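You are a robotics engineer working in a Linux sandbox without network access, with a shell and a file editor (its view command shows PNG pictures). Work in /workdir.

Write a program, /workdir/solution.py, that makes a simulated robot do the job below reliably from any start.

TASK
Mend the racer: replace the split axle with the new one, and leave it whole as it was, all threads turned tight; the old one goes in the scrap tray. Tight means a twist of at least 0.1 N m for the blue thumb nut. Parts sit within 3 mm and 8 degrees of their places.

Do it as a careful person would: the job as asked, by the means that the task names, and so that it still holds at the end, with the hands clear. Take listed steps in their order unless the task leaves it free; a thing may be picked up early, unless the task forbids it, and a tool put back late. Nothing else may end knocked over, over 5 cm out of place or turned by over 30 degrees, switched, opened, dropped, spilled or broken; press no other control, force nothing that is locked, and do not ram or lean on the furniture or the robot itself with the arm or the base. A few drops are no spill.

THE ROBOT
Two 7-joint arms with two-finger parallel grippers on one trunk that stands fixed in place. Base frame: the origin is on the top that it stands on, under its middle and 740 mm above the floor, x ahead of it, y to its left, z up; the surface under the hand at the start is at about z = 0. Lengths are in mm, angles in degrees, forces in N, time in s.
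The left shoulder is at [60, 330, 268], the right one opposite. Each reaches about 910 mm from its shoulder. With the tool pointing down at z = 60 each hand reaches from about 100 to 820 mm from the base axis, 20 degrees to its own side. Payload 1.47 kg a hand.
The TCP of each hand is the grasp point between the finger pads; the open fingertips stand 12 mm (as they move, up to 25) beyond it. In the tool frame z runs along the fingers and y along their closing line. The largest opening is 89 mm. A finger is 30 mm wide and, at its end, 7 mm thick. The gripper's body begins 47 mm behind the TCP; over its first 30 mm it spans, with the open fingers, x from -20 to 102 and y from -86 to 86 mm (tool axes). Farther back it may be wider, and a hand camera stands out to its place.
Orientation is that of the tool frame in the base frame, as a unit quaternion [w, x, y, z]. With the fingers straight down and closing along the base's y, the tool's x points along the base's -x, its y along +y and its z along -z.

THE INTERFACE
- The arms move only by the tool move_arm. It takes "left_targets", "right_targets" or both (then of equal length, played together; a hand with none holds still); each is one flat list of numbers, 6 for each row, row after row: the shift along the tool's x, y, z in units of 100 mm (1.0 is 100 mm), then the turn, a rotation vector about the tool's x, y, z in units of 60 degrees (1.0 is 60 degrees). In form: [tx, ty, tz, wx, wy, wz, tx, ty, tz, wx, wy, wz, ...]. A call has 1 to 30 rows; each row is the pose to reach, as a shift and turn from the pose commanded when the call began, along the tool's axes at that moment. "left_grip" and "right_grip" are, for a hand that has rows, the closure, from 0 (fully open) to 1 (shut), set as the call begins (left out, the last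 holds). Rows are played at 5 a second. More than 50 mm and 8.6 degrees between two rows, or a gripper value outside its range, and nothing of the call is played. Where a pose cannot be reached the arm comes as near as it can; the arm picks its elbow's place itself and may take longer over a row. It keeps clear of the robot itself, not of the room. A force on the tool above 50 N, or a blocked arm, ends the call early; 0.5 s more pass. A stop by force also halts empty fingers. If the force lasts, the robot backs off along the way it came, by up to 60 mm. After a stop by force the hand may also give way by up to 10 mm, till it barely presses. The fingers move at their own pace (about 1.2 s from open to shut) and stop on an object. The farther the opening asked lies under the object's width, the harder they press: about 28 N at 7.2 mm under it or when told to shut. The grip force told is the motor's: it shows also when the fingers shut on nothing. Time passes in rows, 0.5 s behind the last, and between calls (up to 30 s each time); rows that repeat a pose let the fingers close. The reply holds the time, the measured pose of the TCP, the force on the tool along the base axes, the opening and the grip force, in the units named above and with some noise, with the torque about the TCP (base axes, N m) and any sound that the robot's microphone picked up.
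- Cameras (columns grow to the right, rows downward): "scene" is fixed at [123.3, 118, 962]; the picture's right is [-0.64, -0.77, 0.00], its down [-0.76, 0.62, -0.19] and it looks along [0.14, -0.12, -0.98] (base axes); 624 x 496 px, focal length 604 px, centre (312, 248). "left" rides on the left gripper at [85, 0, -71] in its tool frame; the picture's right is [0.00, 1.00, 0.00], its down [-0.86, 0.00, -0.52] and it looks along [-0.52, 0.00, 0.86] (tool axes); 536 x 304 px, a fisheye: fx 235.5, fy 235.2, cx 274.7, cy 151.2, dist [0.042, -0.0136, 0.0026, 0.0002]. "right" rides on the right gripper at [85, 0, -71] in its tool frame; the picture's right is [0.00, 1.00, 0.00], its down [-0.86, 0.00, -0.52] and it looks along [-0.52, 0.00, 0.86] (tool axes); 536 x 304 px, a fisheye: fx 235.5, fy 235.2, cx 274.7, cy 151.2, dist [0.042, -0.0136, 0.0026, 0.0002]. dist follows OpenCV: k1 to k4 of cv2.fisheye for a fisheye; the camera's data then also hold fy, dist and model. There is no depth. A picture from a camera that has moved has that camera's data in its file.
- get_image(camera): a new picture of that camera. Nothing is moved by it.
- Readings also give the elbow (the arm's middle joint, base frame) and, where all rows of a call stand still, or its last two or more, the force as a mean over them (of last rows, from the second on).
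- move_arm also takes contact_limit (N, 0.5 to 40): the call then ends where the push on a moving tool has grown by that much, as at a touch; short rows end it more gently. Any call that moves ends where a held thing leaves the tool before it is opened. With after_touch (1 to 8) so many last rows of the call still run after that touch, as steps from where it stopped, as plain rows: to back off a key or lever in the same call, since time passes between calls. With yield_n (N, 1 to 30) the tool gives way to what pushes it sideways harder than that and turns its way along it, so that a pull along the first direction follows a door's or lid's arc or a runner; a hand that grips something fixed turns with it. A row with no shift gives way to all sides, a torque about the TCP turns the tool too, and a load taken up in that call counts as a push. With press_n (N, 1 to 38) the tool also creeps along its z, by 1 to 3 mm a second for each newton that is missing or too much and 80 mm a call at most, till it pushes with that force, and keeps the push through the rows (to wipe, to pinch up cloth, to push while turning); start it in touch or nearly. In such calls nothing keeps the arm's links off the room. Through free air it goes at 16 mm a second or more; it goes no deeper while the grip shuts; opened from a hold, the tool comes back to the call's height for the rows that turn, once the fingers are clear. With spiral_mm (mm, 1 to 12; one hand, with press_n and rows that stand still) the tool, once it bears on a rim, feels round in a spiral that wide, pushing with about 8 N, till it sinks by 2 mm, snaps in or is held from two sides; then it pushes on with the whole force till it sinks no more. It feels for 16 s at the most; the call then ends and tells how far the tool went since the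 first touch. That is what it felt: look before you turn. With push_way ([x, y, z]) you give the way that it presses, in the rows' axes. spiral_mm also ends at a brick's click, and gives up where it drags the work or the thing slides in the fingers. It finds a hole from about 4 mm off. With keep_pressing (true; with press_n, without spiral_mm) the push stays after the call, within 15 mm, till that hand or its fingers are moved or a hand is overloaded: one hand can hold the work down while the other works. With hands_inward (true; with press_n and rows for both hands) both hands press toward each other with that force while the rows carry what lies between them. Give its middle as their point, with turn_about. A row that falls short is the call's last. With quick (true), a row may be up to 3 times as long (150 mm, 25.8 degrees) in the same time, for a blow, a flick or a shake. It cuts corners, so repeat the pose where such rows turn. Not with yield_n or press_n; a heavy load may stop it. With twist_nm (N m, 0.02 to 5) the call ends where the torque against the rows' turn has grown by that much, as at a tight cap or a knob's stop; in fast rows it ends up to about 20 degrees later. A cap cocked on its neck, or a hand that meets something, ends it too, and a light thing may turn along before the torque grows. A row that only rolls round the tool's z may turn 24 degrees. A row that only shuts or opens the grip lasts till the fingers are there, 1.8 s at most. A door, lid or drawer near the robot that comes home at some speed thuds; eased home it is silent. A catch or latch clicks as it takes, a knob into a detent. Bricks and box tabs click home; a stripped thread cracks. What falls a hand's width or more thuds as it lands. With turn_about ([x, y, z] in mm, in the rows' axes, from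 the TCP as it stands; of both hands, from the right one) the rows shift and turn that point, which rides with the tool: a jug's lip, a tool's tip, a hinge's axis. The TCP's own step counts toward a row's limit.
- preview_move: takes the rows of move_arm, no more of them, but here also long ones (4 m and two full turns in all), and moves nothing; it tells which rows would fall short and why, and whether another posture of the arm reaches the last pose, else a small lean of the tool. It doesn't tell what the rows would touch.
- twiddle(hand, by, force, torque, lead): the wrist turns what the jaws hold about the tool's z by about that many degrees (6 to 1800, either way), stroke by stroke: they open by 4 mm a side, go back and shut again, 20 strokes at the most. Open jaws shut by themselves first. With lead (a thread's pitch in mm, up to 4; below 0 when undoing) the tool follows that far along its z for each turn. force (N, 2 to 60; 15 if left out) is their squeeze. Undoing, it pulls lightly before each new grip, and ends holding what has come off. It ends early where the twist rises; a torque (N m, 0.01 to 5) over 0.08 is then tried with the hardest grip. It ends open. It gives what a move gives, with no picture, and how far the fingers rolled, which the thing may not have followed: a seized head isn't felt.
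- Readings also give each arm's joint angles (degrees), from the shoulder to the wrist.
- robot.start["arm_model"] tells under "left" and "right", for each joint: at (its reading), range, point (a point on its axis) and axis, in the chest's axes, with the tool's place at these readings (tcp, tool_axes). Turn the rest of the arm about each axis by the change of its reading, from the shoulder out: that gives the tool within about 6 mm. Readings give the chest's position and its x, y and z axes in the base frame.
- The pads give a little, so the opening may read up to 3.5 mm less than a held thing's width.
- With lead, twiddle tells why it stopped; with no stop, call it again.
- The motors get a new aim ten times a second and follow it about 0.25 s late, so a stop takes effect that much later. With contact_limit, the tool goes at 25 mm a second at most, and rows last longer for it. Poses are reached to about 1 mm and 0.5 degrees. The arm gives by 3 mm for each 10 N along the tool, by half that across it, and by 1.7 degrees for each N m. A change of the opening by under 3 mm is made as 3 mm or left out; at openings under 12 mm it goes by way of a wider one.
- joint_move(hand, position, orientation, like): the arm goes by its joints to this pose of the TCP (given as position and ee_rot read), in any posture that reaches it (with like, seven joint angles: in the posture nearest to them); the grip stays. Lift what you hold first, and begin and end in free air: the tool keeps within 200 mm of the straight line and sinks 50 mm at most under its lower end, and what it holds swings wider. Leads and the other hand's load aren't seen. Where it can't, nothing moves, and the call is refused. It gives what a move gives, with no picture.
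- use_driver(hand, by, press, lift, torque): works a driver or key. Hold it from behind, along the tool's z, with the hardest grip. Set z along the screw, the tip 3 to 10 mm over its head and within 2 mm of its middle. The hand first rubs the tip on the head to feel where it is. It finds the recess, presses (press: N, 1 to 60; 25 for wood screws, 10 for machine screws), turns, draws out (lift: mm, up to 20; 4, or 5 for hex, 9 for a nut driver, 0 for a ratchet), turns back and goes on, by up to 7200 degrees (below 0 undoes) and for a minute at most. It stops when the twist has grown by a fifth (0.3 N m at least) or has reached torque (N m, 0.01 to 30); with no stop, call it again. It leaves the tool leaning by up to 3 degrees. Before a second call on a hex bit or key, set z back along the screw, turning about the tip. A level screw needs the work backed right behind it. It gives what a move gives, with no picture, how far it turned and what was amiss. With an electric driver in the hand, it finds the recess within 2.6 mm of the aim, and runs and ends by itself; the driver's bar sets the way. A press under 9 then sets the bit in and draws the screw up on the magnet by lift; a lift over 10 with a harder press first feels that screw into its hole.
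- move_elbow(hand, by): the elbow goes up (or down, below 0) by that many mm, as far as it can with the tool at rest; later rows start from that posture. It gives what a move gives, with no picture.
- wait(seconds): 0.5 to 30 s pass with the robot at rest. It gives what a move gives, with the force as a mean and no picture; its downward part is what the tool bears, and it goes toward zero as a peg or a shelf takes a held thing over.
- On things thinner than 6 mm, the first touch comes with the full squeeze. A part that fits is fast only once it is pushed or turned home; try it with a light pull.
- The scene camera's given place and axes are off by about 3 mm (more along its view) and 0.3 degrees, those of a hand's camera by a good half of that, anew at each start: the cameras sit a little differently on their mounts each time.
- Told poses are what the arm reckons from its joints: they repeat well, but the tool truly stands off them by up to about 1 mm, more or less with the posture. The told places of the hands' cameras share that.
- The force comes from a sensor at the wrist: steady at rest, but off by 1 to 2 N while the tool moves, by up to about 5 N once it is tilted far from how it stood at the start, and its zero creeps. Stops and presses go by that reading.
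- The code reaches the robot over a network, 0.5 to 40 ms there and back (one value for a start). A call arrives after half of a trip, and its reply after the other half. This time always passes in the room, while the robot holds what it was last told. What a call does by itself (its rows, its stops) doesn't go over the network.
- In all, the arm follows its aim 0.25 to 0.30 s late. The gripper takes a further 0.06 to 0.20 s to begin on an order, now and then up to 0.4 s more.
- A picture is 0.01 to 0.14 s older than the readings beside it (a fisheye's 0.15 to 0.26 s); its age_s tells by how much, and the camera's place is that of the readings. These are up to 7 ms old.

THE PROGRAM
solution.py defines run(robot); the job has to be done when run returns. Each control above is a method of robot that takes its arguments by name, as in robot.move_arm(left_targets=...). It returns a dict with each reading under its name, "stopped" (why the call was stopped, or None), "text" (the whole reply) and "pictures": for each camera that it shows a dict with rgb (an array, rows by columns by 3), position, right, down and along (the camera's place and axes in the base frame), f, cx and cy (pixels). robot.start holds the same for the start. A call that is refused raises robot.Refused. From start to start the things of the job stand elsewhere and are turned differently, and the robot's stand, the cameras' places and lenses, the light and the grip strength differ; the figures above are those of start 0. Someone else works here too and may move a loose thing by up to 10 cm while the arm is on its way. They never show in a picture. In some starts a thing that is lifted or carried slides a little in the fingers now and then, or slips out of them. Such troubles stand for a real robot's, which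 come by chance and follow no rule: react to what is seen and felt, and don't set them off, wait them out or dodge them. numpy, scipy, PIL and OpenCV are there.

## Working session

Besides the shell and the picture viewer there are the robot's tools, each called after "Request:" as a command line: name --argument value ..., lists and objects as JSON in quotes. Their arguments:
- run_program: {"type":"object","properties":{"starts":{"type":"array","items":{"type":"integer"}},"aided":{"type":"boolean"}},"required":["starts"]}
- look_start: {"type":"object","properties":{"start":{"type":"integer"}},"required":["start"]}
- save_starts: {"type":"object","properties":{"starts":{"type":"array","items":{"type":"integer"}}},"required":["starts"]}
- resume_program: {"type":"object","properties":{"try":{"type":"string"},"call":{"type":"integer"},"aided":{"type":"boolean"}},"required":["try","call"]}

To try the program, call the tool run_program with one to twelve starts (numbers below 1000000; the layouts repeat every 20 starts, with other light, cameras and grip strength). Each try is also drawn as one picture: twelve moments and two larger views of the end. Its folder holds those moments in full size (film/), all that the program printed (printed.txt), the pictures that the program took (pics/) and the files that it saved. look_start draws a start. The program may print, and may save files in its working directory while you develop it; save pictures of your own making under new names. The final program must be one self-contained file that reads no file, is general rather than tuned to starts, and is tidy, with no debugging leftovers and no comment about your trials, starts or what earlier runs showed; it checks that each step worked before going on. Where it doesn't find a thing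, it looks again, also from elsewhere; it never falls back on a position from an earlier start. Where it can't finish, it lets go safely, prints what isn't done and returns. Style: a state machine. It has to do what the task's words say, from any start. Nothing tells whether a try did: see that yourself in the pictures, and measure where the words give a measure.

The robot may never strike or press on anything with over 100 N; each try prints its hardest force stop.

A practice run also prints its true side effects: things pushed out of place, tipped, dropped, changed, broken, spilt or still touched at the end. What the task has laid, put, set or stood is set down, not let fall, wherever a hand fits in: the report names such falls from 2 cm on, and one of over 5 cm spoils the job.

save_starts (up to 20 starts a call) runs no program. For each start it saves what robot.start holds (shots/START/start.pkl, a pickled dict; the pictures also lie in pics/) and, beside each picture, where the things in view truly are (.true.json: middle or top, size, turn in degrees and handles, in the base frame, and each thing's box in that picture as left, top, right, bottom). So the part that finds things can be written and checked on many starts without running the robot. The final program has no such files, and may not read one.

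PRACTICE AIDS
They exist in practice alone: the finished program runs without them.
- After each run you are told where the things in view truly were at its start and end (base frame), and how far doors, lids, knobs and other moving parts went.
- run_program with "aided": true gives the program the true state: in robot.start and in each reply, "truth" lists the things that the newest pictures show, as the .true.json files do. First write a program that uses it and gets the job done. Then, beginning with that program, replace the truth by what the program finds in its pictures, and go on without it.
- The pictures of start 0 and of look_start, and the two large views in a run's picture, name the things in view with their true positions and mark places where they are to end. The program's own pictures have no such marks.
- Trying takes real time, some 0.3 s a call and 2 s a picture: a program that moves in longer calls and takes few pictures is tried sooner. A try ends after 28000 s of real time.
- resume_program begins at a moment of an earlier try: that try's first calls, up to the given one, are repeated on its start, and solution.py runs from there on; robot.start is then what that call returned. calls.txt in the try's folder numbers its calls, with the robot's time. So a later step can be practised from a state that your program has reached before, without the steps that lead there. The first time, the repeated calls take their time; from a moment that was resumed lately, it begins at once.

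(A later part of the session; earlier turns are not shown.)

Request:
run_program --starts '[3,5,6,7,8,9,10,11,12,13,15,16]' --aided true

```text
start 3: the program ran to its end; ended at 869 s after 503 calls; force stops 0; side effects: none; picture: runs/014_start3/film.png
truly, at the start (base frame, mm): narrow axle middle [280.0, -72.0, 29.0], turned -90.0 degrees; new axle middle [362.0, -384.0, 26.0], turned 142.0 degrees; green racer body middle [280.0, -116.0, 54.0], turned -90.0 degrees; white racer wing middle [280.0, -196.0, 62.0], turned -90.0 degrees; blue thumb nut middle [280.0, -96.0, 63.0], turned -90.0 degrees; blue thumb nut middle [280.0, -174.0, 68.0], turned -90.0 degrees; split axle middle [280.0, -192.0, 29.0], turned -90.0 degrees; scrap tray top [345.0, 105.0, 12.0], turned -90.0 degrees; racer leaflet middle [584.0, -75.0, 133.0], turned -89.0 degrees; racer chassis middle [280.0, -130.0, 44.0], turned -90.0 degrees; scrap tray middle [345.0, 105.0, 23.0], turned -90.0 degrees; racer repair kit board middle [325.0, -130.0, 14.0], turned -90.0 degrees
truly, at the end (base frame, mm): narrow axle middle [280.0, -72.0, 29.0], turned -90.0 degrees; new axle middle [280.0, -192.0, 29.0], turned -90.0 degrees; green racer body middle [280.0, -117.0, 54.0], turned -91.0 degrees; white racer wing middle [279.0, -197.0, 62.0], turned -91.0 degrees; blue thumb nut middle [280.0, -96.0, 63.0], turned 101.0 degrees; blue thumb nut middle [280.0, -174.0, 68.0], turned -37.0 degrees; split axle middle [347.0, 105.0, 30.0], turned -90.0 degrees; scrap tray top [345.0, 105.0, 12.0], turned -90.0 degrees; racer chassis middle [280.0, -130.0, 44.0], turned -90.0 degrees; racer repair kit board middle [325.0, -130.0, 14.0], turned -90.0 degrees;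 racer leaflet middle [584.0, -75.0, 133.0], turned -89.0 degrees; red t-shirt middle [433.0, 351.0, 32.0], its own corners (two of the hem, then the upper outer ends) [[354.0, 347.0, 1.0], [426.0, 356.0, 1.0], [482.0, 253.0, 1.0], [378.0, 428.0, 1.0]], the middle of its top edge [516.0, 330.0, 5.0], 20% lying open; scrap tray middle [345.0, 105.0, 23.0], turned -90.0 degrees; blue plug middle [187.0, 562.0, 6.0], turned -90.0 degrees
137.2 the front nut slid by 1.5 mm and 0.2 degrees
268.0 grasp: the wing lies off the middle of the fingers
766.7 screw_down: the front nut does not get tight
868.6 The racer has its new axle and is whole again, its nuts are tight, and the split axle is in the scrap tray.

start 5: the program ran to its end; ended at 946 s after 562 calls; force stops 0; side effects: none; picture: runs/014_start5/film.png
truly, at the start (base frame, mm): narrow axle middle [280.0, -72.0, 29.0], turned -90.0 degrees; new axle middle [311.0, -392.0, 26.0], turned -135.0 degrees; green racer body middle [280.0, -116.0, 54.0], turned -90.0 degrees; white racer wing middle [280.0, -196.0, 62.0], turned -90.0 degrees; blue thumb nut middle [280.0, -96.0, 63.0], turned -90.0 degrees; blue thumb nut middle [280.0, -174.0, 68.0], turned -90.0 degrees; split axle middle [280.0, -192.0, 29.0], turned -90.0 degrees; scrap tray top [345.0, 105.0, 12.0], turned -90.0 degrees; scrap tray middle [345.0, 105.0, 23.0], turned -90.0 degrees; racer leaflet middle [603.0, -182.0, 133.0], turned -90.0 degrees; racer chassis middle [280.0, -130.0, 44.0], turned -90.0 degrees; racer repair kit board middle [325.0, -130.0, 14.0], turned -90.0 degrees
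truly, at the end (base frame, mm): narrow axle middle [280.0, -72.0, 29.0], turned -89.0 degrees; new axle middle [280.0, -192.0, 29.0], turned -89.0 degrees; green racer body middle [280.0, -116.0, 54.0], turned -90.0 degrees; white racer wing middle [280.0, -196.0, 62.0], turned -90.0 degrees; blue thumb nut middle [280.0, -96.0, 63.0], turned 71.0 degrees; blue thumb nut middle [280.0, -174.0, 68.0], turned -35.0 degrees; split axle middle [346.0, 105.0, 30.0], turned -90.0 degrees; scrap tray top [345.0, 105.0, 12.0], turned -90.0 degrees; racer chassis middle [280.0, -130.0, 44.0], turned -91.0 degrees; racer repair kit board middle [325.0, -130.0, 14.0], turned -90.0 degrees; racer leaflet middle [603.0, -182.0, 133.0], turned -90.0 degrees; scrap tray middle [345.0, 105.0, 23.0], turned -90.0 degrees; red t-shirt middle [433.0, 351.0, 32.0], its own corners (two of the hem, then the upper outer ends) [[354.0, 347.0, 1.0], [426.0, 356.0, 1.0], [482.0, 253.0, 1.0], [378.0, 428.0, 1.0]], the middle of its top edge [516.0, 330.0, 5.0], 20% lying open; blue plug middle [187.0, 562.0, 6.0], turned -90.0 degrees; blue plug middle [187.0, 608.0, 6.0], turned -90.0 degrees; green plug middle [190.0, 672.0, 6.0], turned -90.0 degrees
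367.7 the split axle slid by 1.2 mm and 0.0 degrees
391.3 grasp: the fingers missed the new axle
776.0 screw_down: the front nut does not get tight
879.1 screw_down: the front nut does not get tight
945.9 The racer has its new axle and is whole again, its nuts are tight, and the split axle is in the scrap tray.

start 6: the program ran to its end; ended at 849 s after 499 calls; force stops 0; side effects: none; picture: runs/014_start6/film.png
truly, at the start (base frame, mm): narrow axle middle [230.0, -22.0, 29.0], turned -90.0 degrees; new axle middle [315.0, -322.0, 26.0], turned 86.0 degrees; green racer body middle [230.0, -66.0, 54.0], turned -90.0 degrees; white racer wing middle [230.0, -146.0, 62.0], turned -90.0 degrees; blue thumb nut middle [230.0, -46.0, 63.0], turned -90.0 degrees; blue thumb nut middle [230.0, -124.0, 68.0], turned -90.0 degrees; split axle middle [230.0, -142.0, 29.0], turned -90.0 degrees; scrap tray top [295.0, 155.0, 12.0], turned -90.0 degrees; scrap tray middle [295.0, 155.0, 23.0], turned -90.0 degrees; racer leaflet middle [552.0, -20.0, 133.0], turned -87.0 degrees; racer chassis middle [230.0, -80.0, 44.0], turned -90.0 degrees; racer repair kit board middle [275.0, -80.0, 14.0], turned -90.0 degrees; red t-shirt middle [383.0, 401.0, 32.0], its own corners (two of the hem, then the upper outer ends) [[304.0, 397.0, 1.0], [376.0, 406.0, 1.0], [432.0, 303.0, 1.0], [328.0, 478.0, 1.0]], the middle of its top edge [466.0, 380.0, 5.0], 20% lying open
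truly, at the end (base frame, mm): narrow axle middle [230.0, -22.0, 29.0], turned -90.0 degrees; new axle middle [230.0, -142.0, 29.0], turned 90.0 degrees; green racer body middle [231.0, -66.0, 54.0], turned -91.0 degrees; white racer wing middle [229.0, -146.0, 62.0], turned -92.0 degrees; blue thumb nut middle [231.0, -46.0, 63.0], turned -51.0 degrees; blue thumb nut middle [230.0, -124.0, 68.0], turned -64.0 degrees; split axle middle [296.0, 154.0, 30.0], turned -90.0 degrees; scrap tray top [295.0, 155.0, 12.0], turned -90.0 degrees; racer chassis middle [230.0, -80.0, 44.0], turned -91.0 degrees; racer repair kit board middle [275.0, -80.0, 14.0], turned -90.0 degrees; red t-shirt middle [383.0, 401.0, 32.0], its own corners (two of the hem, then the upper outer ends) [[304.0, 397.0, 1.0], [376.0, 406.0, 1.0], [432.0, 303.0, 1.0], [328.0, 478.0, 1.0]], the middle of its top edge [466.0, 380.0, 5.0], 20% lying open; racer leaflet middle [552.0, -20.0, 133.0], turned -87.0 degrees; scrap tray middle [295.0, 155.0, 23.0], turned -90.0 degrees; blue plug middle [137.0, 612.0, 6.0], turned -90.0 degrees; blue plug middle [137.0, 658.0, 6.0], turned -90.0 degrees
355.2 the split axle slid by 0.7 mm and 0.1 degrees
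662.9 the front nut slid by 3.4 mm and 0.8 degrees
793.9 screw_down: the front nut does not get tight
848.9 The racer has its new axle and is whole again, its nuts are tight, and the split axle is in the scrap tray.

start 7: the program ran to its end; ended at 920 s after 546 calls; force stops 0; side effects: none; picture: runs/014_start7/film.png
truly, at the start (base frame, mm): narrow axle middle [230.0, -22.0, 29.0], turned -90.0 degrees; new axle middle [228.0, -359.0, 26.0], turned -138.0 degrees; green racer body middle [230.0, -66.0, 54.0], turned -90.0 degrees; white racer wing middle [230.0, -146.0, 62.0], turned -90.0 degrees; blue thumb nut middle [230.0, -46.0, 63.0], turned -90.0 degrees; blue thumb nut middle [230.0, -124.0, 68.0], turned -90.0 degrees; split axle middle [230.0, -142.0, 29.0], turned -90.0 degrees; scrap tray top [295.0, 155.0, 12.0], turned -90.0 degrees; racer leaflet middle [546.0, -42.0, 133.0], turned -86.0 degrees; scrap tray middle [295.0, 155.0, 23.0], turned -90.0 degrees; racer chassis middle [230.0, -80.0, 44.0], turned -90.0 degrees; racer repair kit board middle [275.0, -80.0, 14.0], turned -90.0 degrees; red t-shirt middle [383.0, 401.0, 32.0], its own corners (two of the hem, then the upper outer ends) [[304.0, 397.0, 1.0], [376.0, 406.0, 1.0], [432.0, 303.0, 1.0], [328.0, 478.0, 1.0]], the middle of its top edge [466.0, 380.0, 5.0], 20% lying open
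truly, at the end (base frame, mm): narrow axle middle [231.0, -22.0, 29.0], turned -91.0 degrees; new axle middle [230.0, -142.0, 29.0], turned -90.0 degrees; green racer body middle [230.0, -67.0, 54.0], turned -91.0 degrees; white racer wing middle [229.0, -147.0, 62.0], turned -91.0 degrees; blue thumb nut middle [230.0, -46.0, 63.0], turned 92.0 degrees; blue thumb nut middle [230.0, -124.0, 68.0], turned -58.0 degrees; split axle middle [295.0, 154.0, 30.0], turned -90.0 degrees; scrap tray top [295.0, 155.0, 12.0], turned -90.0 degrees; racer chassis middle [230.0, -80.0, 44.0], turned -90.0 degrees; racer repair kit board middle [275.0, -80.0, 14.0], turned -90.0 degrees; red t-shirt middle [383.0, 401.0, 32.0], its own corners (two of the hem, then the upper outer ends) [[304.0, 397.0, 1.0], [376.0, 406.0, 1.0], [432.0, 303.0, 1.0], [328.0, 478.0, 1.0]], the middle of its top edge [466.0, 380.0, 5.0], 20% lying open; racer leaflet middle [546.0, -42.0, 133.0], turned -86.0 degrees; scrap tray middle [295.0, 155.0, 23.0], turned -90.0 degrees; blue plug middle [137.0, 612.0, 6.0], turned -90.0 degrees; blue plug middle [137.0, 658.0, 6.0], turned -90.0 degrees
777.1 screw_down: the front nut does not get tight
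853.1 screw_down: the front nut does not get tight
919.8 The racer has its new axle and is whole again, its nuts are tight, and the split axle is in the scrap tray.

start 8: the program ran to its end; ended at 827 s after 480 calls; force stops 0; side effects: none; picture: runs/014_start8/film.png
truly, at the start (base frame, mm): narrow axle middle [280.0, 28.0, 29.0], turned -90.0 degrees; new axle middle [290.0, -215.0, 26.0], turned -90.0 degrees; green racer body middle [280.0, -17.0, 54.0], turned -90.0 degrees; white racer wing middle [280.0, -97.0, 62.0], turned -90.0 degrees; blue thumb nut middle [280.0, 4.0, 63.0], turned -90.0 degrees; blue thumb nut middle [280.0, -74.0, 68.0], turned -90.0 degrees; split axle middle [280.0, -92.0, 29.0], turned -90.0 degrees; scrap tray top [345.0, 205.0, 12.0], turned -90.0 degrees; scrap tray middle [345.0, 205.0, 23.0], turned -90.0 degrees; red t-shirt middle [433.0, 451.0, 32.0], its own corners (two of the hem, then the upper outer ends) [[354.0, 446.0, 1.0], [426.0, 456.0, 1.0], [482.0, 353.0, 1.0], [378.0, 528.0, 1.0]], the middle of its top edge [516.0, 429.0, 5.0], 20% lying open; racer leaflet middle [583.0, -6.0, 133.0], turned -88.0 degrees; racer chassis middle [280.0, -30.0, 44.0], turned -90.0 degrees; racer repair kit board middle [325.0, -30.0, 14.0], turned -90.0 degrees
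truly, at the end (base frame, mm): narrow axle middle [280.0, 28.0, 29.0], turned -91.0 degrees; new axle middle [280.0, -93.0, 29.0], turned -91.0 degrees; green racer body middle [281.0, -17.0, 54.0], turned -91.0 degrees; white racer wing middle [279.0, -97.0, 62.0], turned -91.0 degrees; blue thumb nut middle [280.0, 4.0, 63.0], turned 163.0 degrees; blue thumb nut middle [280.0, -74.0, 68.0], turned 53.0 degrees; split axle middle [346.0, 205.0, 30.0], turned -90.0 degrees; scrap tray top [345.0, 205.0, 12.0], turned -90.0 degrees; racer chassis middle [280.0, -30.0, 44.0], turned -91.0 degrees; racer repair kit board middle [325.0, -30.0, 14.0], turned -90.0 degrees; racer leaflet middle [583.0, -6.0, 133.0], turned -88.0 degrees; red t-shirt middle [433.0, 451.0, 32.0], its own corners (two of the hem, then the upper outer ends) [[354.0, 446.0, 1.0], [426.0, 456.0, 1.0], [482.0, 353.0, 1.0], [378.0, 528.0, 1.0]], the middle of its top edge [516.0, 429.0, 5.0], 20% lying open; scrap tray middle [345.0, 205.0, 23.0], turned -90.0 degrees; blue plug middle [187.0, 662.0, 6.0], turned -90.0 degrees
362.1 the split axle slid by 2.7 mm and 0.0 degrees
455.5 grasp: the fingers missed the wing
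827.1 The racer has its new axle and is whole again, its nuts are tight, and the split axle is in the scrap tray.

start 9: the program ran to its end; ended at 782 s after 441 calls; force stops 0; side effects: none; picture: runs/014_start9/film.png
truly, at the start (base frame, mm): narrow axle middle [280.0, -72.0, 29.0], turned -90.0 degrees; new axle middle [275.0, -413.0, 26.0], turned 126.0 degrees; green racer body middle [280.0, -116.0, 54.0], turned -90.0 degrees; white racer wing middle [280.0, -196.0, 62.0], turned -90.0 degrees; blue thumb nut middle [280.0, -96.0, 63.0], turned -90.0 degrees; blue thumb nut middle [280.0, -174.0, 68.0], turned -90.0 degrees; split axle middle [280.0, -192.0, 29.0], turned -90.0 degrees; scrap tray top [345.0, 105.0, 12.0], turned -90.0 degrees; racer leaflet middle [600.0, -137.0, 133.0], turned -95.0 degrees; scrap tray middle [345.0, 105.0, 23.0], turned -90.0 degrees; red t-shirt middle [433.0, 351.0, 32.0], its own corners (two of the hem, then the upper outer ends) [[354.0, 347.0, 1.0], [426.0, 356.0, 1.0], [482.0, 253.0, 1.0], [378.0, 428.0, 1.0]], the middle of its top edge [516.0, 330.0, 5.0], 20% lying open
truly, at the end (base frame, mm): narrow axle middle [280.0, -72.0, 29.0], turned -90.0 degrees; new axle middle [281.0, -192.0, 29.0], turned -90.0 degrees; green racer body middle [281.0, -117.0, 54.0], turned -91.0 degrees; white racer wing middle [280.0, -196.0, 62.0], turned -90.0 degrees; blue thumb nut middle [281.0, -96.0, 63.0], turned 69.0 degrees; blue thumb nut middle [280.0, -174.0, 68.0], turned -47.0 degrees; split axle middle [345.0, 104.0, 30.0], turned -90.0 degrees; scrap tray top [345.0, 105.0, 12.0], turned -90.0 degrees; racer chassis middle [280.0, -130.0, 44.0], turned -91.0 degrees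; racer repair kit board middle [325.0, -130.0, 14.0], turned -90.0 degrees; racer leaflet middle [600.0, -137.0, 133.0], turned -95.0 degrees; red t-shirt middle [433.0, 351.0, 32.0], its own corners (two of the hem, then the upper outer ends) [[354.0, 347.0, 1.0], [426.0, 356.0, 1.0], [482.0, 253.0, 1.0], [378.0, 428.0, 1.0]], the middle of its top edge [516.0, 330.0, 5.0], 20% lying open; scrap tray middle [345.0, 105.0, 23.0], turned -90.0 degrees
144.8 the front nut slid by 1.6 mm and 0.1 degrees
357.2 the split axle slid by 2.5 mm and 0.0 degrees
781.8 The racer has its new axle and is whole again, its nuts are tight, and the split axle is in the scrap tray.

start 10: the program ran to its end; ended at 519 s after 325 calls; force stops 0; side effects: none; picture: runs/014_start10/film.png
truly, at the start (base frame, mm): narrow axle middle [230.0, -22.0, 29.0], turned -90.0 degrees; new axle middle [283.0, -352.0, 26.0], turned -121.0 degrees; green racer body middle [230.0, -66.0, 54.0], turned -90.0 degrees; white racer wing middle [230.0, -146.0, 62.0], turned -90.0 degrees; blue thumb nut middle [230.0, -46.0, 63.0], turned -90.0 degrees; blue thumb nut middle [230.0, -124.0, 68.0], turned -90.0 degrees; split axle middle [230.0, -142.0, 29.0], turned -90.0 degrees; scrap tray top [295.0, 155.0, 12.0], turned -90.0 degrees; racer leaflet middle [547.0, -43.0, 133.0], turned -91.0 degrees; scrap tray middle [295.0, 155.0, 23.0], turned -90.0 degrees; racer repair kit board middle [275.0, -80.0, 14.0], turned -90.0 degrees; racer chassis middle [230.0, -80.0, 44.0], turned -90.0 degrees; red t-shirt middle [383.0, 401.0, 32.0], its own corners (two of the hem, then the upper outer ends) [[304.0, 397.0, 1.0], [376.0, 406.0, 1.0], [432.0, 303.0, 1.0],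 [328.0, 478.0, 1.0]], the middle of its top edge [466.0, 380.0, 5.0], 20% lying open
truly, at the end (base frame, mm): narrow axle middle [229.0, -22.0, 29.0], turned -89.0 degrees; new axle middle [230.0, -142.0, 29.0], turned -89.0 degrees; green racer body middle [230.0, -66.0, 54.0], turned -90.0 degrees; white racer wing middle [335.0, -235.0, 16.0], turned -90.0 degrees; blue thumb nut middle [197.0, 73.0, 15.0], turned 3.0 degrees; blue thumb nut middle [347.0, -317.0, 15.0], turned -127.0 degrees; split axle middle [295.0, 155.0, 30.0], turned -90.0 degrees; scrap tray top [295.0, 155.0, 12.0], turned -90.0 degrees; racer chassis middle [230.0, -80.0, 44.0], turned -89.0 degrees; racer repair kit board middle [275.0, -80.0, 14.0], turned -90.0 degrees; red t-shirt middle [383.0, 401.0, 32.0], its own corners (two of the hem, then the upper outer ends) [[304.0, 397.0, 1.0], [376.0, 406.0, 1.0], [432.0, 303.0, 1.0], [328.0, 478.0, 1.0]], the middle of its top edge [466.0, 380.0, 5.0], 20% lying open; racer leaflet middle [547.0, -43.0, 133.0], turned -91.0 degrees; scrap tray middle [295.0, 155.0, 23.0], turned -90.0 degrees; blue plug middle [137.0, 612.0, 6.0], turned -90.0 degrees
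437.8 seat: the arm was stopped on its way
449.6 inspect: the racer does not look as it should
460.6 inspect: the racer does not look as it should
471.7 inspect: the racer does not look as it should
482.7 inspect: the racer does not look as it should
493.7 inspect: the racer does not look as it should
504.7 inspect: the racer does not look as it should
515.8 inspect: the racer does not look as it should
515.8 Not done. Off the racer: front nut, rear nut, wing, body - not tight: rear nut, front nut - the split axle is out

start 11: the program ran to its end; ended at 790 s after 447 calls; force stops 0; side effects: none; picture: runs/014_start11/film.png
truly, at the start (base frame, mm): narrow axle middle [230.0, -22.0, 29.0], turned -90.0 degrees; new axle middle [220.0, -295.0, 26.0], turned -4.0 degrees; green racer body middle [230.0, -66.0, 54.0], turned -90.0 degrees; white racer wing middle [230.0, -146.0, 62.0], turned -90.0 degrees; blue thumb nut middle [230.0, -46.0, 63.0], turned -90.0 degrees; blue thumb nut middle [230.0, -124.0, 68.0], turned -90.0 degrees; split axle middle [230.0, -142.0, 29.0], turned -90.0 degrees; scrap tray top [295.0, 155.0, 12.0], turned -90.0 degrees; racer leaflet middle [552.0, -73.0, 133.0], turned -91.0 degrees; scrap tray middle [295.0, 155.0, 23.0], turned -90.0 degrees; racer repair kit board middle [275.0, -80.0, 14.0], turned -90.0 degrees; racer chassis middle [230.0, -80.0, 44.0], turned -90.0 degrees; red t-shirt middle [383.0, 401.0, 32.0], its own corners (two of the hem, then the upper outer ends) [[304.0, 397.0, 1.0], [376.0, 406.0, 1.0], [432.0, 303.0, 1.0], [328.0, 478.0, 1.0]], the middle of its top edge [466.0, 380.0, 5.0], 20% lying open
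truly, at the end (base frame, mm): narrow axle middle [230.0, -21.0, 29.0], turned -90.0 degrees; new axle middle [231.0, -141.0, 29.0], turned 89.0 degrees; green racer body middle [231.0, -65.0, 54.0], turned -91.0 degrees; white racer wing middle [229.0, -145.0, 62.0], turned -91.0 degrees; blue thumb nut middle [231.0, -45.0, 63.0], turned -132.0 degrees; blue thumb nut middle [230.0, -123.0, 68.0], turned -52.0 degrees; split axle middle [295.0, 156.0, 30.0], turned -90.0 degrees; scrap tray top [295.0, 156.0, 12.0], turned -90.0 degrees; racer chassis middle [230.0, -79.0, 44.0], turned -91.0 degrees; racer repair kit board middle [275.0, -80.0, 14.0], turned -90.0 degrees; red t-shirt middle [383.0, 401.0, 32.0], its own corners (two of the hem, then the upper outer ends) [[304.0, 397.0, 1.0], [376.0, 406.0, 1.0], [432.0, 303.0, 1.0], [328.0, 478.0, 1.0]], the middle of its top edge [466.0, 380.0, 5.0], 20% lying open; racer leaflet middle [552.0, -73.0, 133.0], turned -91.0 degrees; scrap tray middle [295.0, 156.0, 23.0], turned -90.0 degrees; blue plug middle [137.0, 612.0, 6.0], turned -90.0 degrees; blue plug middle [137.0, 658.0, 6.0], turned -90.0 degrees
288.3 grasp: the wing lies off the middle of the fingers
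391.3 the split axle slid by 1.1 mm and 0.0 degrees
789.7 The racer has its new axle and is whole again, its nuts are tight, and the split axle is in the scrap tray.

start 12: the program ran to its end; ended at 791 s after 454 calls; force stops 0; side effects: none; picture: runs/014_start12/film.png
truly, at the start (base frame, mm): narrow axle middle [230.0, -22.0, 29.0], turned -90.0 degrees; new axle middle [240.0, -265.0, 26.0], turned -90.0 degrees; green racer body middle [230.0, -66.0, 54.0], turned -90.0 degrees; white racer wing middle [230.0, -146.0, 62.0], turned -90.0 degrees; blue thumb nut middle [230.0, -46.0, 63.0], turned -90.0 degrees; blue thumb nut middle [230.0, -124.0, 68.0], turned -90.0 degrees; split axle middle [230.0, -142.0, 29.0], turned -90.0 degrees; scrap tray top [295.0, 155.0, 12.0], turned -90.0 degrees; racer leaflet middle [540.0, -93.0, 133.0], turned -87.0 degrees; scrap tray middle [295.0, 155.0, 23.0], turned -90.0 degrees; racer repair kit board middle [275.0, -80.0, 14.0], turned -90.0 degrees; racer chassis middle [230.0, -80.0, 44.0], turned -90.0 degrees; red t-shirt middle [383.0, 401.0, 32.0], its own corners (two of the hem, then the upper outer ends) [[304.0, 397.0, 1.0], [376.0, 406.0, 1.0], [432.0, 303.0, 1.0], [328.0, 478.0, 1.0]], the middle of its top edge [466.0, 380.0, 5.0], 20% lying open
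truly, at the end (base frame, mm): narrow axle middle [231.0, -22.0, 29.0], turned -91.0 degrees; new axle middle [230.0, -143.0, 29.0], turned -91.0 degrees; green racer body middle [230.0, -67.0, 54.0], turned -91.0 degrees; white racer wing middle [229.0, -147.0, 62.0], turned -91.0 degrees; blue thumb nut middle [231.0, -46.0, 63.0], turned -53.0 degrees; blue thumb nut middle [230.0, -124.0, 68.0], turned -46.0 degrees; split axle middle [296.0, 155.0, 30.0], turned -90.0 degrees; scrap tray top [295.0, 155.0, 12.0], turned -90.0 degrees; racer chassis middle [230.0, -80.0, 44.0], turned -91.0 degrees; racer repair kit board middle [275.0, -80.0, 14.0], turned -90.0 degrees; red t-shirt middle [383.0, 401.0, 32.0], its own corners (two of the hem, then the upper outer ends) [[304.0, 397.0, 1.0], [376.0, 406.0, 1.0], [432.0, 303.0, 1.0], [328.0, 478.0, 1.0]], the middle of its top edge [466.0, 380.0, 5.0], 20% lying open; racer leaflet middle [540.0, -93.0, 133.0], turned -87.0 degrees; scrap tray middle [295.0, 155.0, 23.0], turned -90.0 degrees; blue plug middle [137.0, 612.0, 6.0], turned -90.0 degrees; blue plug middle [137.0, 658.0, 6.0], turned -90.0 degrees
790.7 The racer has its new axle and is whole again, its nuts are tight, and the split axle is in the scrap tray.

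start 13: the program ran to its end; ended at 776 s after 444 calls; force stops 0; side effects: none; picture: runs/014_start13/film.png
truly, at the start (base frame, mm): narrow axle middle [230.0, -22.0, 29.0], turned -90.0 degrees; new axle middle [242.0, -323.0, 26.0], turned 177.0 degrees; green racer body middle [230.0, -66.0, 54.0], turned -90.0 degrees; white racer wing middle [230.0, -146.0, 62.0], turned -90.0 degrees; blue thumb nut middle [230.0, -46.0, 63.0], turned -90.0 degrees; blue thumb nut middle [230.0, -124.0, 68.0], turned -90.0 degrees; split axle middle [230.0, -142.0, 29.0], turned -90.0 degrees; scrap tray top [295.0, 155.0, 12.0], turned -90.0 degrees; racer leaflet middle [547.0, -36.0, 133.0], turned -90.0 degrees; scrap tray middle [295.0, 155.0, 23.0], turned -90.0 degrees; racer chassis middle [230.0, -80.0, 44.0], turned -90.0 degrees; racer repair kit board middle [275.0, -80.0, 14.0], turned -90.0 degrees; red t-shirt middle [383.0, 401.0, 32.0], its own corners (two of the hem, then the upper outer ends) [[304.0, 397.0, 1.0], [376.0, 406.0, 1.0], [432.0, 303.0, 1.0], [328.0, 478.0, 1.0]], the middle of its top edge [466.0, 380.0, 5.0], 20% lying open
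truly, at the end (base frame, mm): narrow axle middle [230.0, -23.0, 29.0], turned -90.0 degrees; new axle middle [230.0, -143.0, 29.0], turned -91.0 degrees; green racer body middle [230.0, -66.0, 54.0], turned -91.0 degrees; white racer wing middle [229.0, -147.0, 62.0], turned -90.0 degrees; blue thumb nut middle [230.0, -46.0, 63.0], turned 65.0 degrees; blue thumb nut middle [230.0, -124.0, 68.0], turned -59.0 degrees; split axle middle [295.0, 155.0, 30.0], turned -90.0 degrees; scrap tray top [295.0, 156.0, 12.0], turned -90.0 degrees; racer chassis middle [230.0, -80.0, 44.0], turned -91.0 degrees; racer repair kit board middle [275.0, -80.0, 14.0], turned -90.0 degrees; red t-shirt middle [383.0, 401.0, 32.0], its own corners (two of the hem, then the upper outer ends) [[304.0, 397.0, 1.0], [376.0, 406.0, 1.0], [432.0, 303.0, 1.0], [328.0, 478.0, 1.0]], the middle of its top edge [466.0, 380.0, 5.0], 20% lying open; racer leaflet middle [547.0, -36.0, 133.0], turned -90.0 degrees; scrap tray middle [295.0, 156.0, 23.0], turned -90.0 degrees
370.4 the split axle slid by 1.9 mm and 0.1 degrees
776.3 The racer has its new axle and is whole again, its nuts are tight, and the split axle is in the scrap tray.

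start 15: the program ran to its end; ended at 1211 s after 827 calls; force stops 0; side effects: none; picture: runs/014_start15/film.png
truly, at the start (base frame, mm): narrow axle middle [280.0, 28.0, 29.0], turned -90.0 degrees; new axle middle [316.0, -292.0, 26.0], turned 92.0 degrees; green racer body middle [280.0, -16.0, 54.0], turned -90.0 degrees; white racer wing middle [280.0, -96.0, 62.0], turned -90.0 degrees; blue thumb nut middle [280.0, 4.0, 63.0], turned -90.0 degrees; blue thumb nut middle [280.0, -74.0, 68.0], turned -90.0 degrees; split axle middle [280.0, -92.0, 29.0], turned -90.0 degrees; scrap tray top [345.0, 205.0, 12.0], turned -90.0 degrees; scrap tray middle [345.0, 205.0, 23.0], turned -90.0 degrees; racer leaflet middle [589.0, -18.0, 133.0], turned -87.0 degrees; racer chassis middle [280.0, -30.0, 44.0], turned -90.0 degrees; racer repair kit board middle [325.0, -30.0, 14.0], turned -90.0 degrees; red t-shirt middle [433.0, 451.0, 32.0], its own corners (two of the hem, then the upper outer ends) [[354.0, 447.0, 1.0], [426.0, 456.0, 1.0], [482.0, 353.0, 1.0], [378.0, 528.0, 1.0]], the middle of its top edge [516.0, 430.0, 5.0], 20% lying open
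truly, at the end (base frame, mm): narrow axle middle [281.0, 27.0, 29.0], turned -90.0 degrees; new axle middle [280.0, -93.0, 29.0], turned 90.0 degrees; green racer body middle [280.0, -17.0, 54.0], turned -90.0 degrees; white racer wing middle [281.0, -98.0, 62.0], turned -89.0 degrees; blue thumb nut middle [281.0, 3.0, 69.0], turned -96.0 degrees; blue thumb nut middle [280.0, -75.0, 68.0], turned 37.0 degrees; split axle middle [346.0, 204.0, 30.0], turned -90.0 degrees; scrap tray top [346.0, 205.0, 12.0], turned -90.0 degrees; racer chassis middle [281.0, -31.0, 44.0], turned -90.0 degrees; racer repair kit board middle [326.0, -30.0, 14.0], turned -90.0 degrees; scrap tray middle [346.0, 205.0, 23.0], turned -90.0 degrees; racer leaflet middle [589.0, -18.0, 133.0], turned -87.0 degrees; red t-shirt middle [433.0, 451.0, 32.0], its own corners (two of the hem, then the upper outer ends) [[354.0, 447.0, 1.0], [426.0, 456.0, 1.0], [482.0, 353.0, 1.0], [378.0, 528.0, 1.0]], the middle of its top edge [516.0, 430.0, 5.0], 20% lying open; blue plug middle [187.0, 662.0, 6.0], turned -90.0 degrees; blue plug middle [187.0, 708.0, 6.0], turned -90.0 degrees
270.4 grasp: the wing lies off the middle of the fingers
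368.4 the split axle slid by 2.7 mm and 0.0 degrees
569.0 screw_down: the rear nut does not get tight
593.5 grasp: the rear nut lies off the middle of the fingers
677.2 screw_down: the rear nut does not get tight
777.8 screw_down: the rear nut does not get tight
861.8 screw_down: the rear nut does not get tight
941.5 screw_down: the rear nut does not get tight
1056.2 screw_down: the front nut does not get tight
1082.6 grasp: the front nut lies off the middle of the fingers
1101.8 grasp: the front nut lies off the middle of the fingers
1121.5 grasp: the front nut lies off the middle of the fingers
1142.3 grasp: the front nut lies off the middle of the fingers
1166.3 grasp: the front nut lies off the middle of the fingers
1185.8 grasp: the front nut lies off the middle of the fingers
1207.7 grasp: the front nut lies off the middle of the fingers
1207.7 Not done. Off the racer: nothing - not tight: front nut - the split axle is out

start 16: the program ran to its end; ended at 811 s after 466 calls; force stops 0; side effects: none; picture: runs/014_start16/film.png
truly, at the start (base frame, mm): narrow axle middle [230.0, -72.0, 29.0], turned -90.0 degrees; new axle middle [236.0, -411.0, 26.0], turned -146.0 degrees; green racer body middle [230.0, -116.0, 54.0], turned -90.0 degrees; white racer wing middle [230.0, -196.0, 62.0], turned -90.0 degrees; blue thumb nut middle [230.0, -96.0, 63.0], turned -90.0 degrees; blue thumb nut middle [230.0, -174.0, 68.0], turned -90.0 degrees; split axle middle [230.0, -192.0, 29.0], turned -90.0 degrees; scrap tray top [295.0, 105.0, 12.0], turned -90.0 degrees; racer leaflet middle [545.0, -43.0, 133.0], turned -91.0 degrees; scrap tray middle [295.0, 105.0, 23.0], turned -90.0 degrees; racer repair kit board middle [275.0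, -130.0, 14.0], turned -90.0 degrees; racer chassis middle [230.0, -130.0, 44.0], turned -90.0 degrees
truly, at the end (base frame, mm): narrow axle middle [232.0, -71.0, 29.0], turned -91.0 degrees; new axle middle [230.0, -191.0, 29.0], turned -91.0 degrees; green racer body middle [231.0, -116.0, 54.0], turned -91.0 degrees; white racer wing middle [230.0, -196.0, 62.0], turned -90.0 degrees; blue thumb nut middle [231.0, -96.0, 63.0], turned 9.0 degrees; blue thumb nut middle [230.0, -173.0, 68.0], turned 167.0 degrees; split axle middle [296.0, 106.0, 30.0], turned -90.0 degrees; scrap tray top [295.0, 106.0, 12.0], turned -90.0 degrees; racer chassis middle [230.0, -129.0, 44.0], turned -91.0 degrees; racer repair kit board middle [275.0, -130.0, 14.0], turned -90.0 degrees; red t-shirt middle [383.0, 351.0, 32.0], its own corners (two of the hem, then the upper outer ends) [[304.0, 347.0, 1.0], [376.0, 356.0, 1.0], [432.0, 253.0, 1.0], [328.0, 428.0, 1.0]], the middle of its top edge [466.0, 330.0, 5.0], 20% lying open; scrap tray middle [295.0, 106.0, 23.0], turned -90.0 degrees; racer leaflet middle [545.0, -43.0, 133.0], turned -91.0 degrees
159.9 the front nut slid by 1.6 mm and 0.0 degrees
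416.6 seat: the arm was stopped on its way
810.9 The racer has its new axle and is whole again, its nuts are tight, and the split axle is in the scrap tray.
```

```bash
cd /workdir; for s in 3 5 7 15; do echo == $s; grep -E "twist_nm.*stopped|does not get tight|STATE screw_down" runs/014_start$s/log.txt | sed -E 's/move_ //; s/\{.twist_nm.: 0.05\}//; s/; the comm.*//; s/J\[.*, (-?[0-9]+)\] \[/w\1 [/; s/ : the torque grew by the amount asked.*//' | cut -c1-170 | head -14; done
```

```text
== 3
STATE screw_down rear nut racer 531.7 # 331
  #364 627.4 21 [0.0, 0.0, 0.8, 0.0, 0.0, 240.8]  -> [279.5, -174.0, 88.6] F[1.2, -0.4, 0.1] Mz -0.05 o25.0 w60 ['stopped in row 18 (right hand): the torque grew by the a
STATE screw_down front nut racer 672.5 # 394
  #407 715.3 22 [0.0, 0.0, 0.9, 0.0, 0.0, 256.3]  -> [280.5, -95.5, 88.1] F[-1.1, 0.9, 0.0] Mz 0.0 o25.6 w118 ['stopped in row 22 (right hand): the torque grew by the amo
PRINT screw_down: the front nut does not get tight
STATE screw_down front nut racer 792.1 # 465
  #478 831.5 22 [0.0, 0.0, 0.9, 0.0, 0.0, 259.1]  -> [279.4, -94.5, 81.6] F[-0.3, -0.2, 0.9] Mz -0.01 o25.0 w74 ['stopped in row 20 (right hand): the torque grew by the a
== 5
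STATE screw_down rear nut racer 550.6 # 341
  #374 650.0 21 [0.0, 0.0, 0.8, 0.0, 0.0, 243.9]  -> [280.5, -173.4, 89.5] F[1.2, -1.4, 1.0] Mz -0.06 o24.8 w62 ['stopped in row 19 (right hand): the torque grew by the a
STATE screw_down front nut racer 694.5 # 405
  #414 724.7 22 [0.0, 0.0, 0.9, 0.0, 0.0, 258.0]  -> [281.0, -95.2, 88.8] F[-0.2, -0.5, 1.1] Mz -0.01 o25.2 w101 ['stopped in row 22 (right hand): the torque grew by the 
PRINT screw_down: the front nut does not get tight
STATE screw_down front nut racer 799.5 # 471
  #480 827.8 22 [0.0, 0.0, 0.9, 0.0, 0.0, 259.6]  -> [280.9, -95.2, 82.1] F[-0.4, -1.8, 1.1] Mz -0.01 o25.6 w72 ['stopped in row 18 (right hand): the torque grew by the a
PRINT screw_down: the front nut does not get tight
STATE screw_down front nut racer 906.8 # 541
  #550 929.4 22 [0.0, 0.0, 0.9, 0.0, 0.0, 259.4]  -> [281.0, -95.8, 82.6] F[-0.8, -0.4, 0.7] Mz -0.06 o25.2 w-115 ['stopped in row 3 (right hand): the torque grew by the 
== 7
STATE screw_down rear nut racer 523.3 # 328
  #361 620.6 21 [0.0, 0.0, 0.8, 0.0, 0.0, 240.9]  -> [230.7, -124.2, 89.3] F[1.9, 0.3, 0.2] Mz -0.08 o24.8 w71 ['stopped in row 20 (right hand): the torque grew by the am
STATE screw_down front nut racer 666.8 # 393
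  #410 725.5 22 [0.0, 0.0, 0.9, 0.0, 0.0, 262.1]  -> [230.5, -45.6, 86.3] F[0.2, 0.0, 0.2] Mz -0.03 o25.2 w69 ['stopped in row 18 (right hand): the torque grew by the amo
PRINT screw_down: the front nut does not get tight
STATE screw_down front nut racer 799.6 # 467
  #468 801.7 14 [0.0, 0.0, 0.6, 0.0, 0.0, 167.9]  -> [230.8, -46.0, 84.6] F[-0.2, 0.3, 0.6] Mz -0.02 o24.8 w12 ['stopped in row 5 (right hand): the torque grew by the amo
PRINT screw_down: the front nut does not get tight
STATE screw_down front nut racer 874.1 # 524
  #533 899.7 22 [0.0, 0.0, 0.9, 0.0, 0.0, 262.1]  -> [230.4, -45.5, 82.2] F[0.5, 0.7, 0.4] Mz -0.01 o24.8 w-14 ['stopped in row 12 (right hand): the torque grew by the am
== 15
STATE screw_down rear nut racer 518.2 # 327
  #328 522.9 22 [0.0, 0.0, 0.9, 0.0, 0.0, 263.5]  -> [280.1, -73.2, 95.1] F[0.1, 0.3, 0.4] Mz 0.0 o25.1 w-21 ['stopped in row 11 (right hand): the torque grew by the amou
PRINT screw_down: the rear nut does not get tight
STATE screw_down rear nut racer 617.7 # 401
  #406 631.0 22 [0.0, 0.0, 0.9, 0.0, 0.0, 262.8]  -> [281.4, -75.8, 89.0] F[0.0, 0.9, 1.2] Mz 0.01 o25.1 w-55 ['stopped in row 8 (right hand): the torque grew by the amou
PRINT screw_down: the rear nut does not get tight
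STATE screw_down rear nut racer 700.5 # 461
  #470 727.0 22 [0.0, 0.0, 0.9, 0.0, 0.0, 262.8]  -> [279.9, -74.7, 88.6] F[0.6, 1.2, 0.8] Mz 0.0 o25.7 w20 ['stopped in row 15 (right hand): the torque grew by the amoun
PRINT screw_down: the rear nut does not get tight
STATE screw_down rear nut racer 804.0 # 531
  #536 815.6 22 [0.0, 0.0, 0.9, 0.0, 0.0, 262.6]  -> [281.7, -75.0, 88.5] F[0.6, 0.6, 1.3] Mz 0.03 o25.1 w-87 ['stopped in row 5 (right hand): the torque grew by the amou
PRINT screw_down: the rear nut does not get tight
STATE screw_down rear nut racer 884.8 # 591
  #596 895.2 22 [0.0, 0.0, 0.9, 0.0, 0.0, 261.6]  -> [281.5, -74.5, 88.5] F[0.1, 1.6, 0.3] Mz 0.03 o25.7 w-120 ['stopped in row 3 (right hand): the torque grew by the amo
```

```bash
cd /workdir && python dev/lg.py 014_start10 424 452 new,body,chassis | cut -c1-170;  python dev/lg.py 014_start16 408 432 new,chassis | cut -c1-170
```

```text
#256 425.3 4 [-23.6,18.6,-0.6,-0.2,-0.1,-0.1] {g0} -> [347.6,-105.7,115.7] F[0.66,-0.42,0.13] Mz 0 o88.8 w-55
#257 SHOT 46 new(230,-142,29)y-89t2 body(348,-87,24)y-90t0 chassis(230,-80,44)y-89t0
fit body [46] at [348.5,-105.9,16,0,0,89.8] moved [-0.1,-0.5,0,0,0,0.2] agree 0.92
#258 426.6 1 [0,0,0,0,0,0] {g0.2} -> [347.5,-105.6,115.6] F[0.51,-0.15,0.08] Mz 0 o70.8 w-55
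#259 427.6 2 [0,0.9,34,0.2,0.4,-0.2]  -> [348.5,-106.3,81.4] F[0.6,-0.1,0] Mz 0 o70.8 w-54
#260 428.7 3 [0.4,0,19.1,-0.1,-0.2,-0.2]  -> [348.3,-105.2,62] F[0.66,-0.05,-0.03] Mz 0 o70.8 w-53
#261 430.5 6 [-0.8,0.3,29.7,-0.1,-0.2,0.2] {c5} -> [348.7,-105.8,32.5] F[0.9,0.1,0] Mz 0 o70.8 w-49
#262 431.9 1 [0,0,0,0,0,0] {g0.51} -> [348.5,-105.9,32.5] F[0.68,-0.17,0.29] Mz 0 o54 w-50
#263 SHOT 47 new(230,-142,29)y-89t2 body(348,-87,24)y-90t0 chassis(230,-80,44)y-89t0
fit held [47] at [348.5,-106.7,14.8,0.9,-0.9,89.9] moved [-0.7,0,-1.4,0,-1.4,-0.3] agree 0.96
STATE lift body racer 431.9 # 263
#264 433.2 3 [-0.1,0,-15,0,0,0]  -> [349,-105.9,48.3] F[0.7,0,-0.6] Mz 0 o54 w-51
STATE seat body racer 433.2 # 264
#265 434.6 4 [-0.2,0,-57.7,0,0,0]  -> [348.7,-106.4,105.4] F[0.6,-0.2,-0.6] Mz 0 o54 w-55
#266 437 9 [21.8,-118.5,-0.4,-0.2,0.3,-0.3]  -> [229.9,-84,106] F[0.9,0.1,-0.2] Mz 0.01 o53.5 w-46
#267 437.8 3 [-0.9,0.2,3.7,0.1,0.2,-0.4]  -> [230.3,-84.2,103.4] F[0.4,-0.6,-0.1] Mz 0.01 o43.9 ['stopped in row 1 : the held thing left the tool
PRINT seat: the arm was stopped on its way
STATE recover body racer 437.8 # 267
#268 439.3 wait 0  {'seconds': 1} -> [230.2,-84.1,103.5] F[0.59,-0.15,0.12] Mz 0 o43.9 w-47
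#269 440.7 1 [0,0,0,0,0,0] {g0.28} -> [230.2,-84.1,103.4] F[0.58,-0.14,0.12] Mz 0 o64.1 w-47
#270 441.4 1 [0,0,-11.6,0,0,0]  -> [230,-84.4,114.6] F[0.9,0.4,0.1] Mz -0.01 o64.1 w-47
#271 442.8 1 [0,0,0,0,0,0] {g0} -> [230.2,-84.3,114.7] F[0.54,0,0.1] Mz 0 o88.8 w-47
STATE inspect body racer 442.8 # 271
#272 446.2 14 [-0.6,-0.1,-0.3,0.3,-0.1,-90] {g0} -> [229.9,-84.5,115.5] F[0.59,-0.12,0.12] Mz 0 o88.8 w-129
#273 SHOT 48 new(230,-142,29)y-89t2 body(230,-66,54)y-90t0 chassis(230,-80,44)y-89t0
#274 449.6 14 [-0.2,-35.4,0.6,-0.1,0.1,90] {g0} -> [230.9,-120.6,115] F[0.69,-0.1,0.11] Mz 0 o88.8 w-52
#275 SHOT 49 new(230,-142,29)y-89t2 body(230,-66,54)y-90t0 chassis(230,-80,44)y-89t0
fit racer [48,49] at [230.1,-79.7,0,0,0,90.5] moved [0.2,-0.1,0,0,0,0.1] agree 0.36
PRINT inspect: the racer does not look as it should
STATE recover body racer 449.6 # 275
#276 451.5 wait 0  {'seconds': 1} -> [230.9,-120.5,115] F[0.72,-0.06,0.12] Mz 0 o88.8 w-52
#248 408.5 7 [-0.1,0.1,30.7,0,-0.4,-0.2] {c5} -> [236.6,-412.2,35.7] F[0,0.1,0.3] Mz 0.02 o88.8 w-61
#249 409.6 3 [0.3,-0.3,0,0,0,0]  -> [237,-410.9,35.6] F[0.12,0.22,0.28] Mz 0.01 o88.8 w-61
#250 410.8 3 [-0.3,0.2,0,0,0,0]  -> [236.7,-412,35.5] F[0.05,0.2,0.26] Mz 0.01 o88.8 w-61
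#251 412 3 [0.2,-0.2,0,0,0,0]  -> [236.7,-411.9,35.5] F[0.07,0.24,0.25] Mz 0.02 o88.8 w-61
#252 413.7 1 [0,0,0,0,0,0] {g0.23} -> [237.3,-411.1,36.2] F[-0.48,0.35,2.55] Mz 0.01 o74 w-61
#253 SHOT 44 new(236,-411,26)y-146t0 chassis(230,-130,44)y-90t0
fit held [44] at [235.7,-411,24.9,-0.2,0.1,33.6] moved [-1.2,-0.1,-1.3,0,0,0] agree 0.78
STATE lift new axle racer 413.7 # 253
#254 415 3 [0,-1.5,-14.9,0,0,0]  -> [237.7,-412,50.5] F[0.1,0.4,-0.2] Mz 0.02 o73.5 w-60
STATE seat new axle racer 415 # 254
#255 416.6 5 [-0.1,-6.1,-60.3,0,0,0]  -> [237,-411.4,110.6] F[0.2,0.3,0.1] Mz 0.01 o68.8 ['stopped in row 5 : the held thing left the tool
PRINT seat: the arm was stopped on its way
STATE recover new axle racer 416.6 # 255
#256 418.1 wait 0  {'seconds': 1} -> [237,-411.5,110.7] F[0.12,0.23,0.13] Mz 0.01 o68.8 w-59
#257 419.5 1 [0,0,0,0,0,0] {g0} -> [237,-411.5,110.7] F[0.13,0.23,0.1] Mz 0.01 o88.8 w-59
#258 420.2 1 [0,-0.4,-4.3,0,0,0]  -> [237,-411.5,114.6] F[0.1,0,0.2] Mz 0.01 o88.8 w-59
#259 421 1 [0,0,0,0,0,0] {g0} -> [236.9,-411.5,114.4] F[0.15,0.16,0.14] Mz 0.01 o88.8 w-59
STATE inspect new axle racer 421 # 259
#260 422.6 5 [-0.8,-13.5,-129.3,0,0,0]  -> [236.8,-411.3,244.6] F[0.1,0.2,0] Mz 0.01 o88.8 w-57
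#261 425.2 joint 0  {'hand': 'right','position': [230.30241506448735,-133.9209809815283,249.99999999999991],'orientation': [-4.6558576538176473e-20,-0.0007603592573890267
#262 427.1 7 [0,-0.8,134.7,0.1,0.1,0] {g0} -> [230.3,-135.1,115] F[0.42,0.56,-0.2] Mz 0.02 o88.8 w-117
#263 SHOT 45 new(234,-409,26)y-146t0 chassis(230,-130,44)y-90t0
#264 430.5 14 [-0.1,-33.8,0,0,0,89.9] {g0} -> [230.3,-168.6,115.8] F[0.11,0.17,0.24] Mz 0.02 o88.8 w-42
#265 SHOT 46 new(234,-409,26)y-146t0 chassis(230,-130,44)y-90t0
fit racer [45,46] at [230.2,-129.2,0,0,0,90.2] moved [-0.3,0.1,0,0,0,0.1] agree 0.93
STATE choose new axle racer 430.5 # 265
STATE grasp new axle racer 430.5 # 265
```

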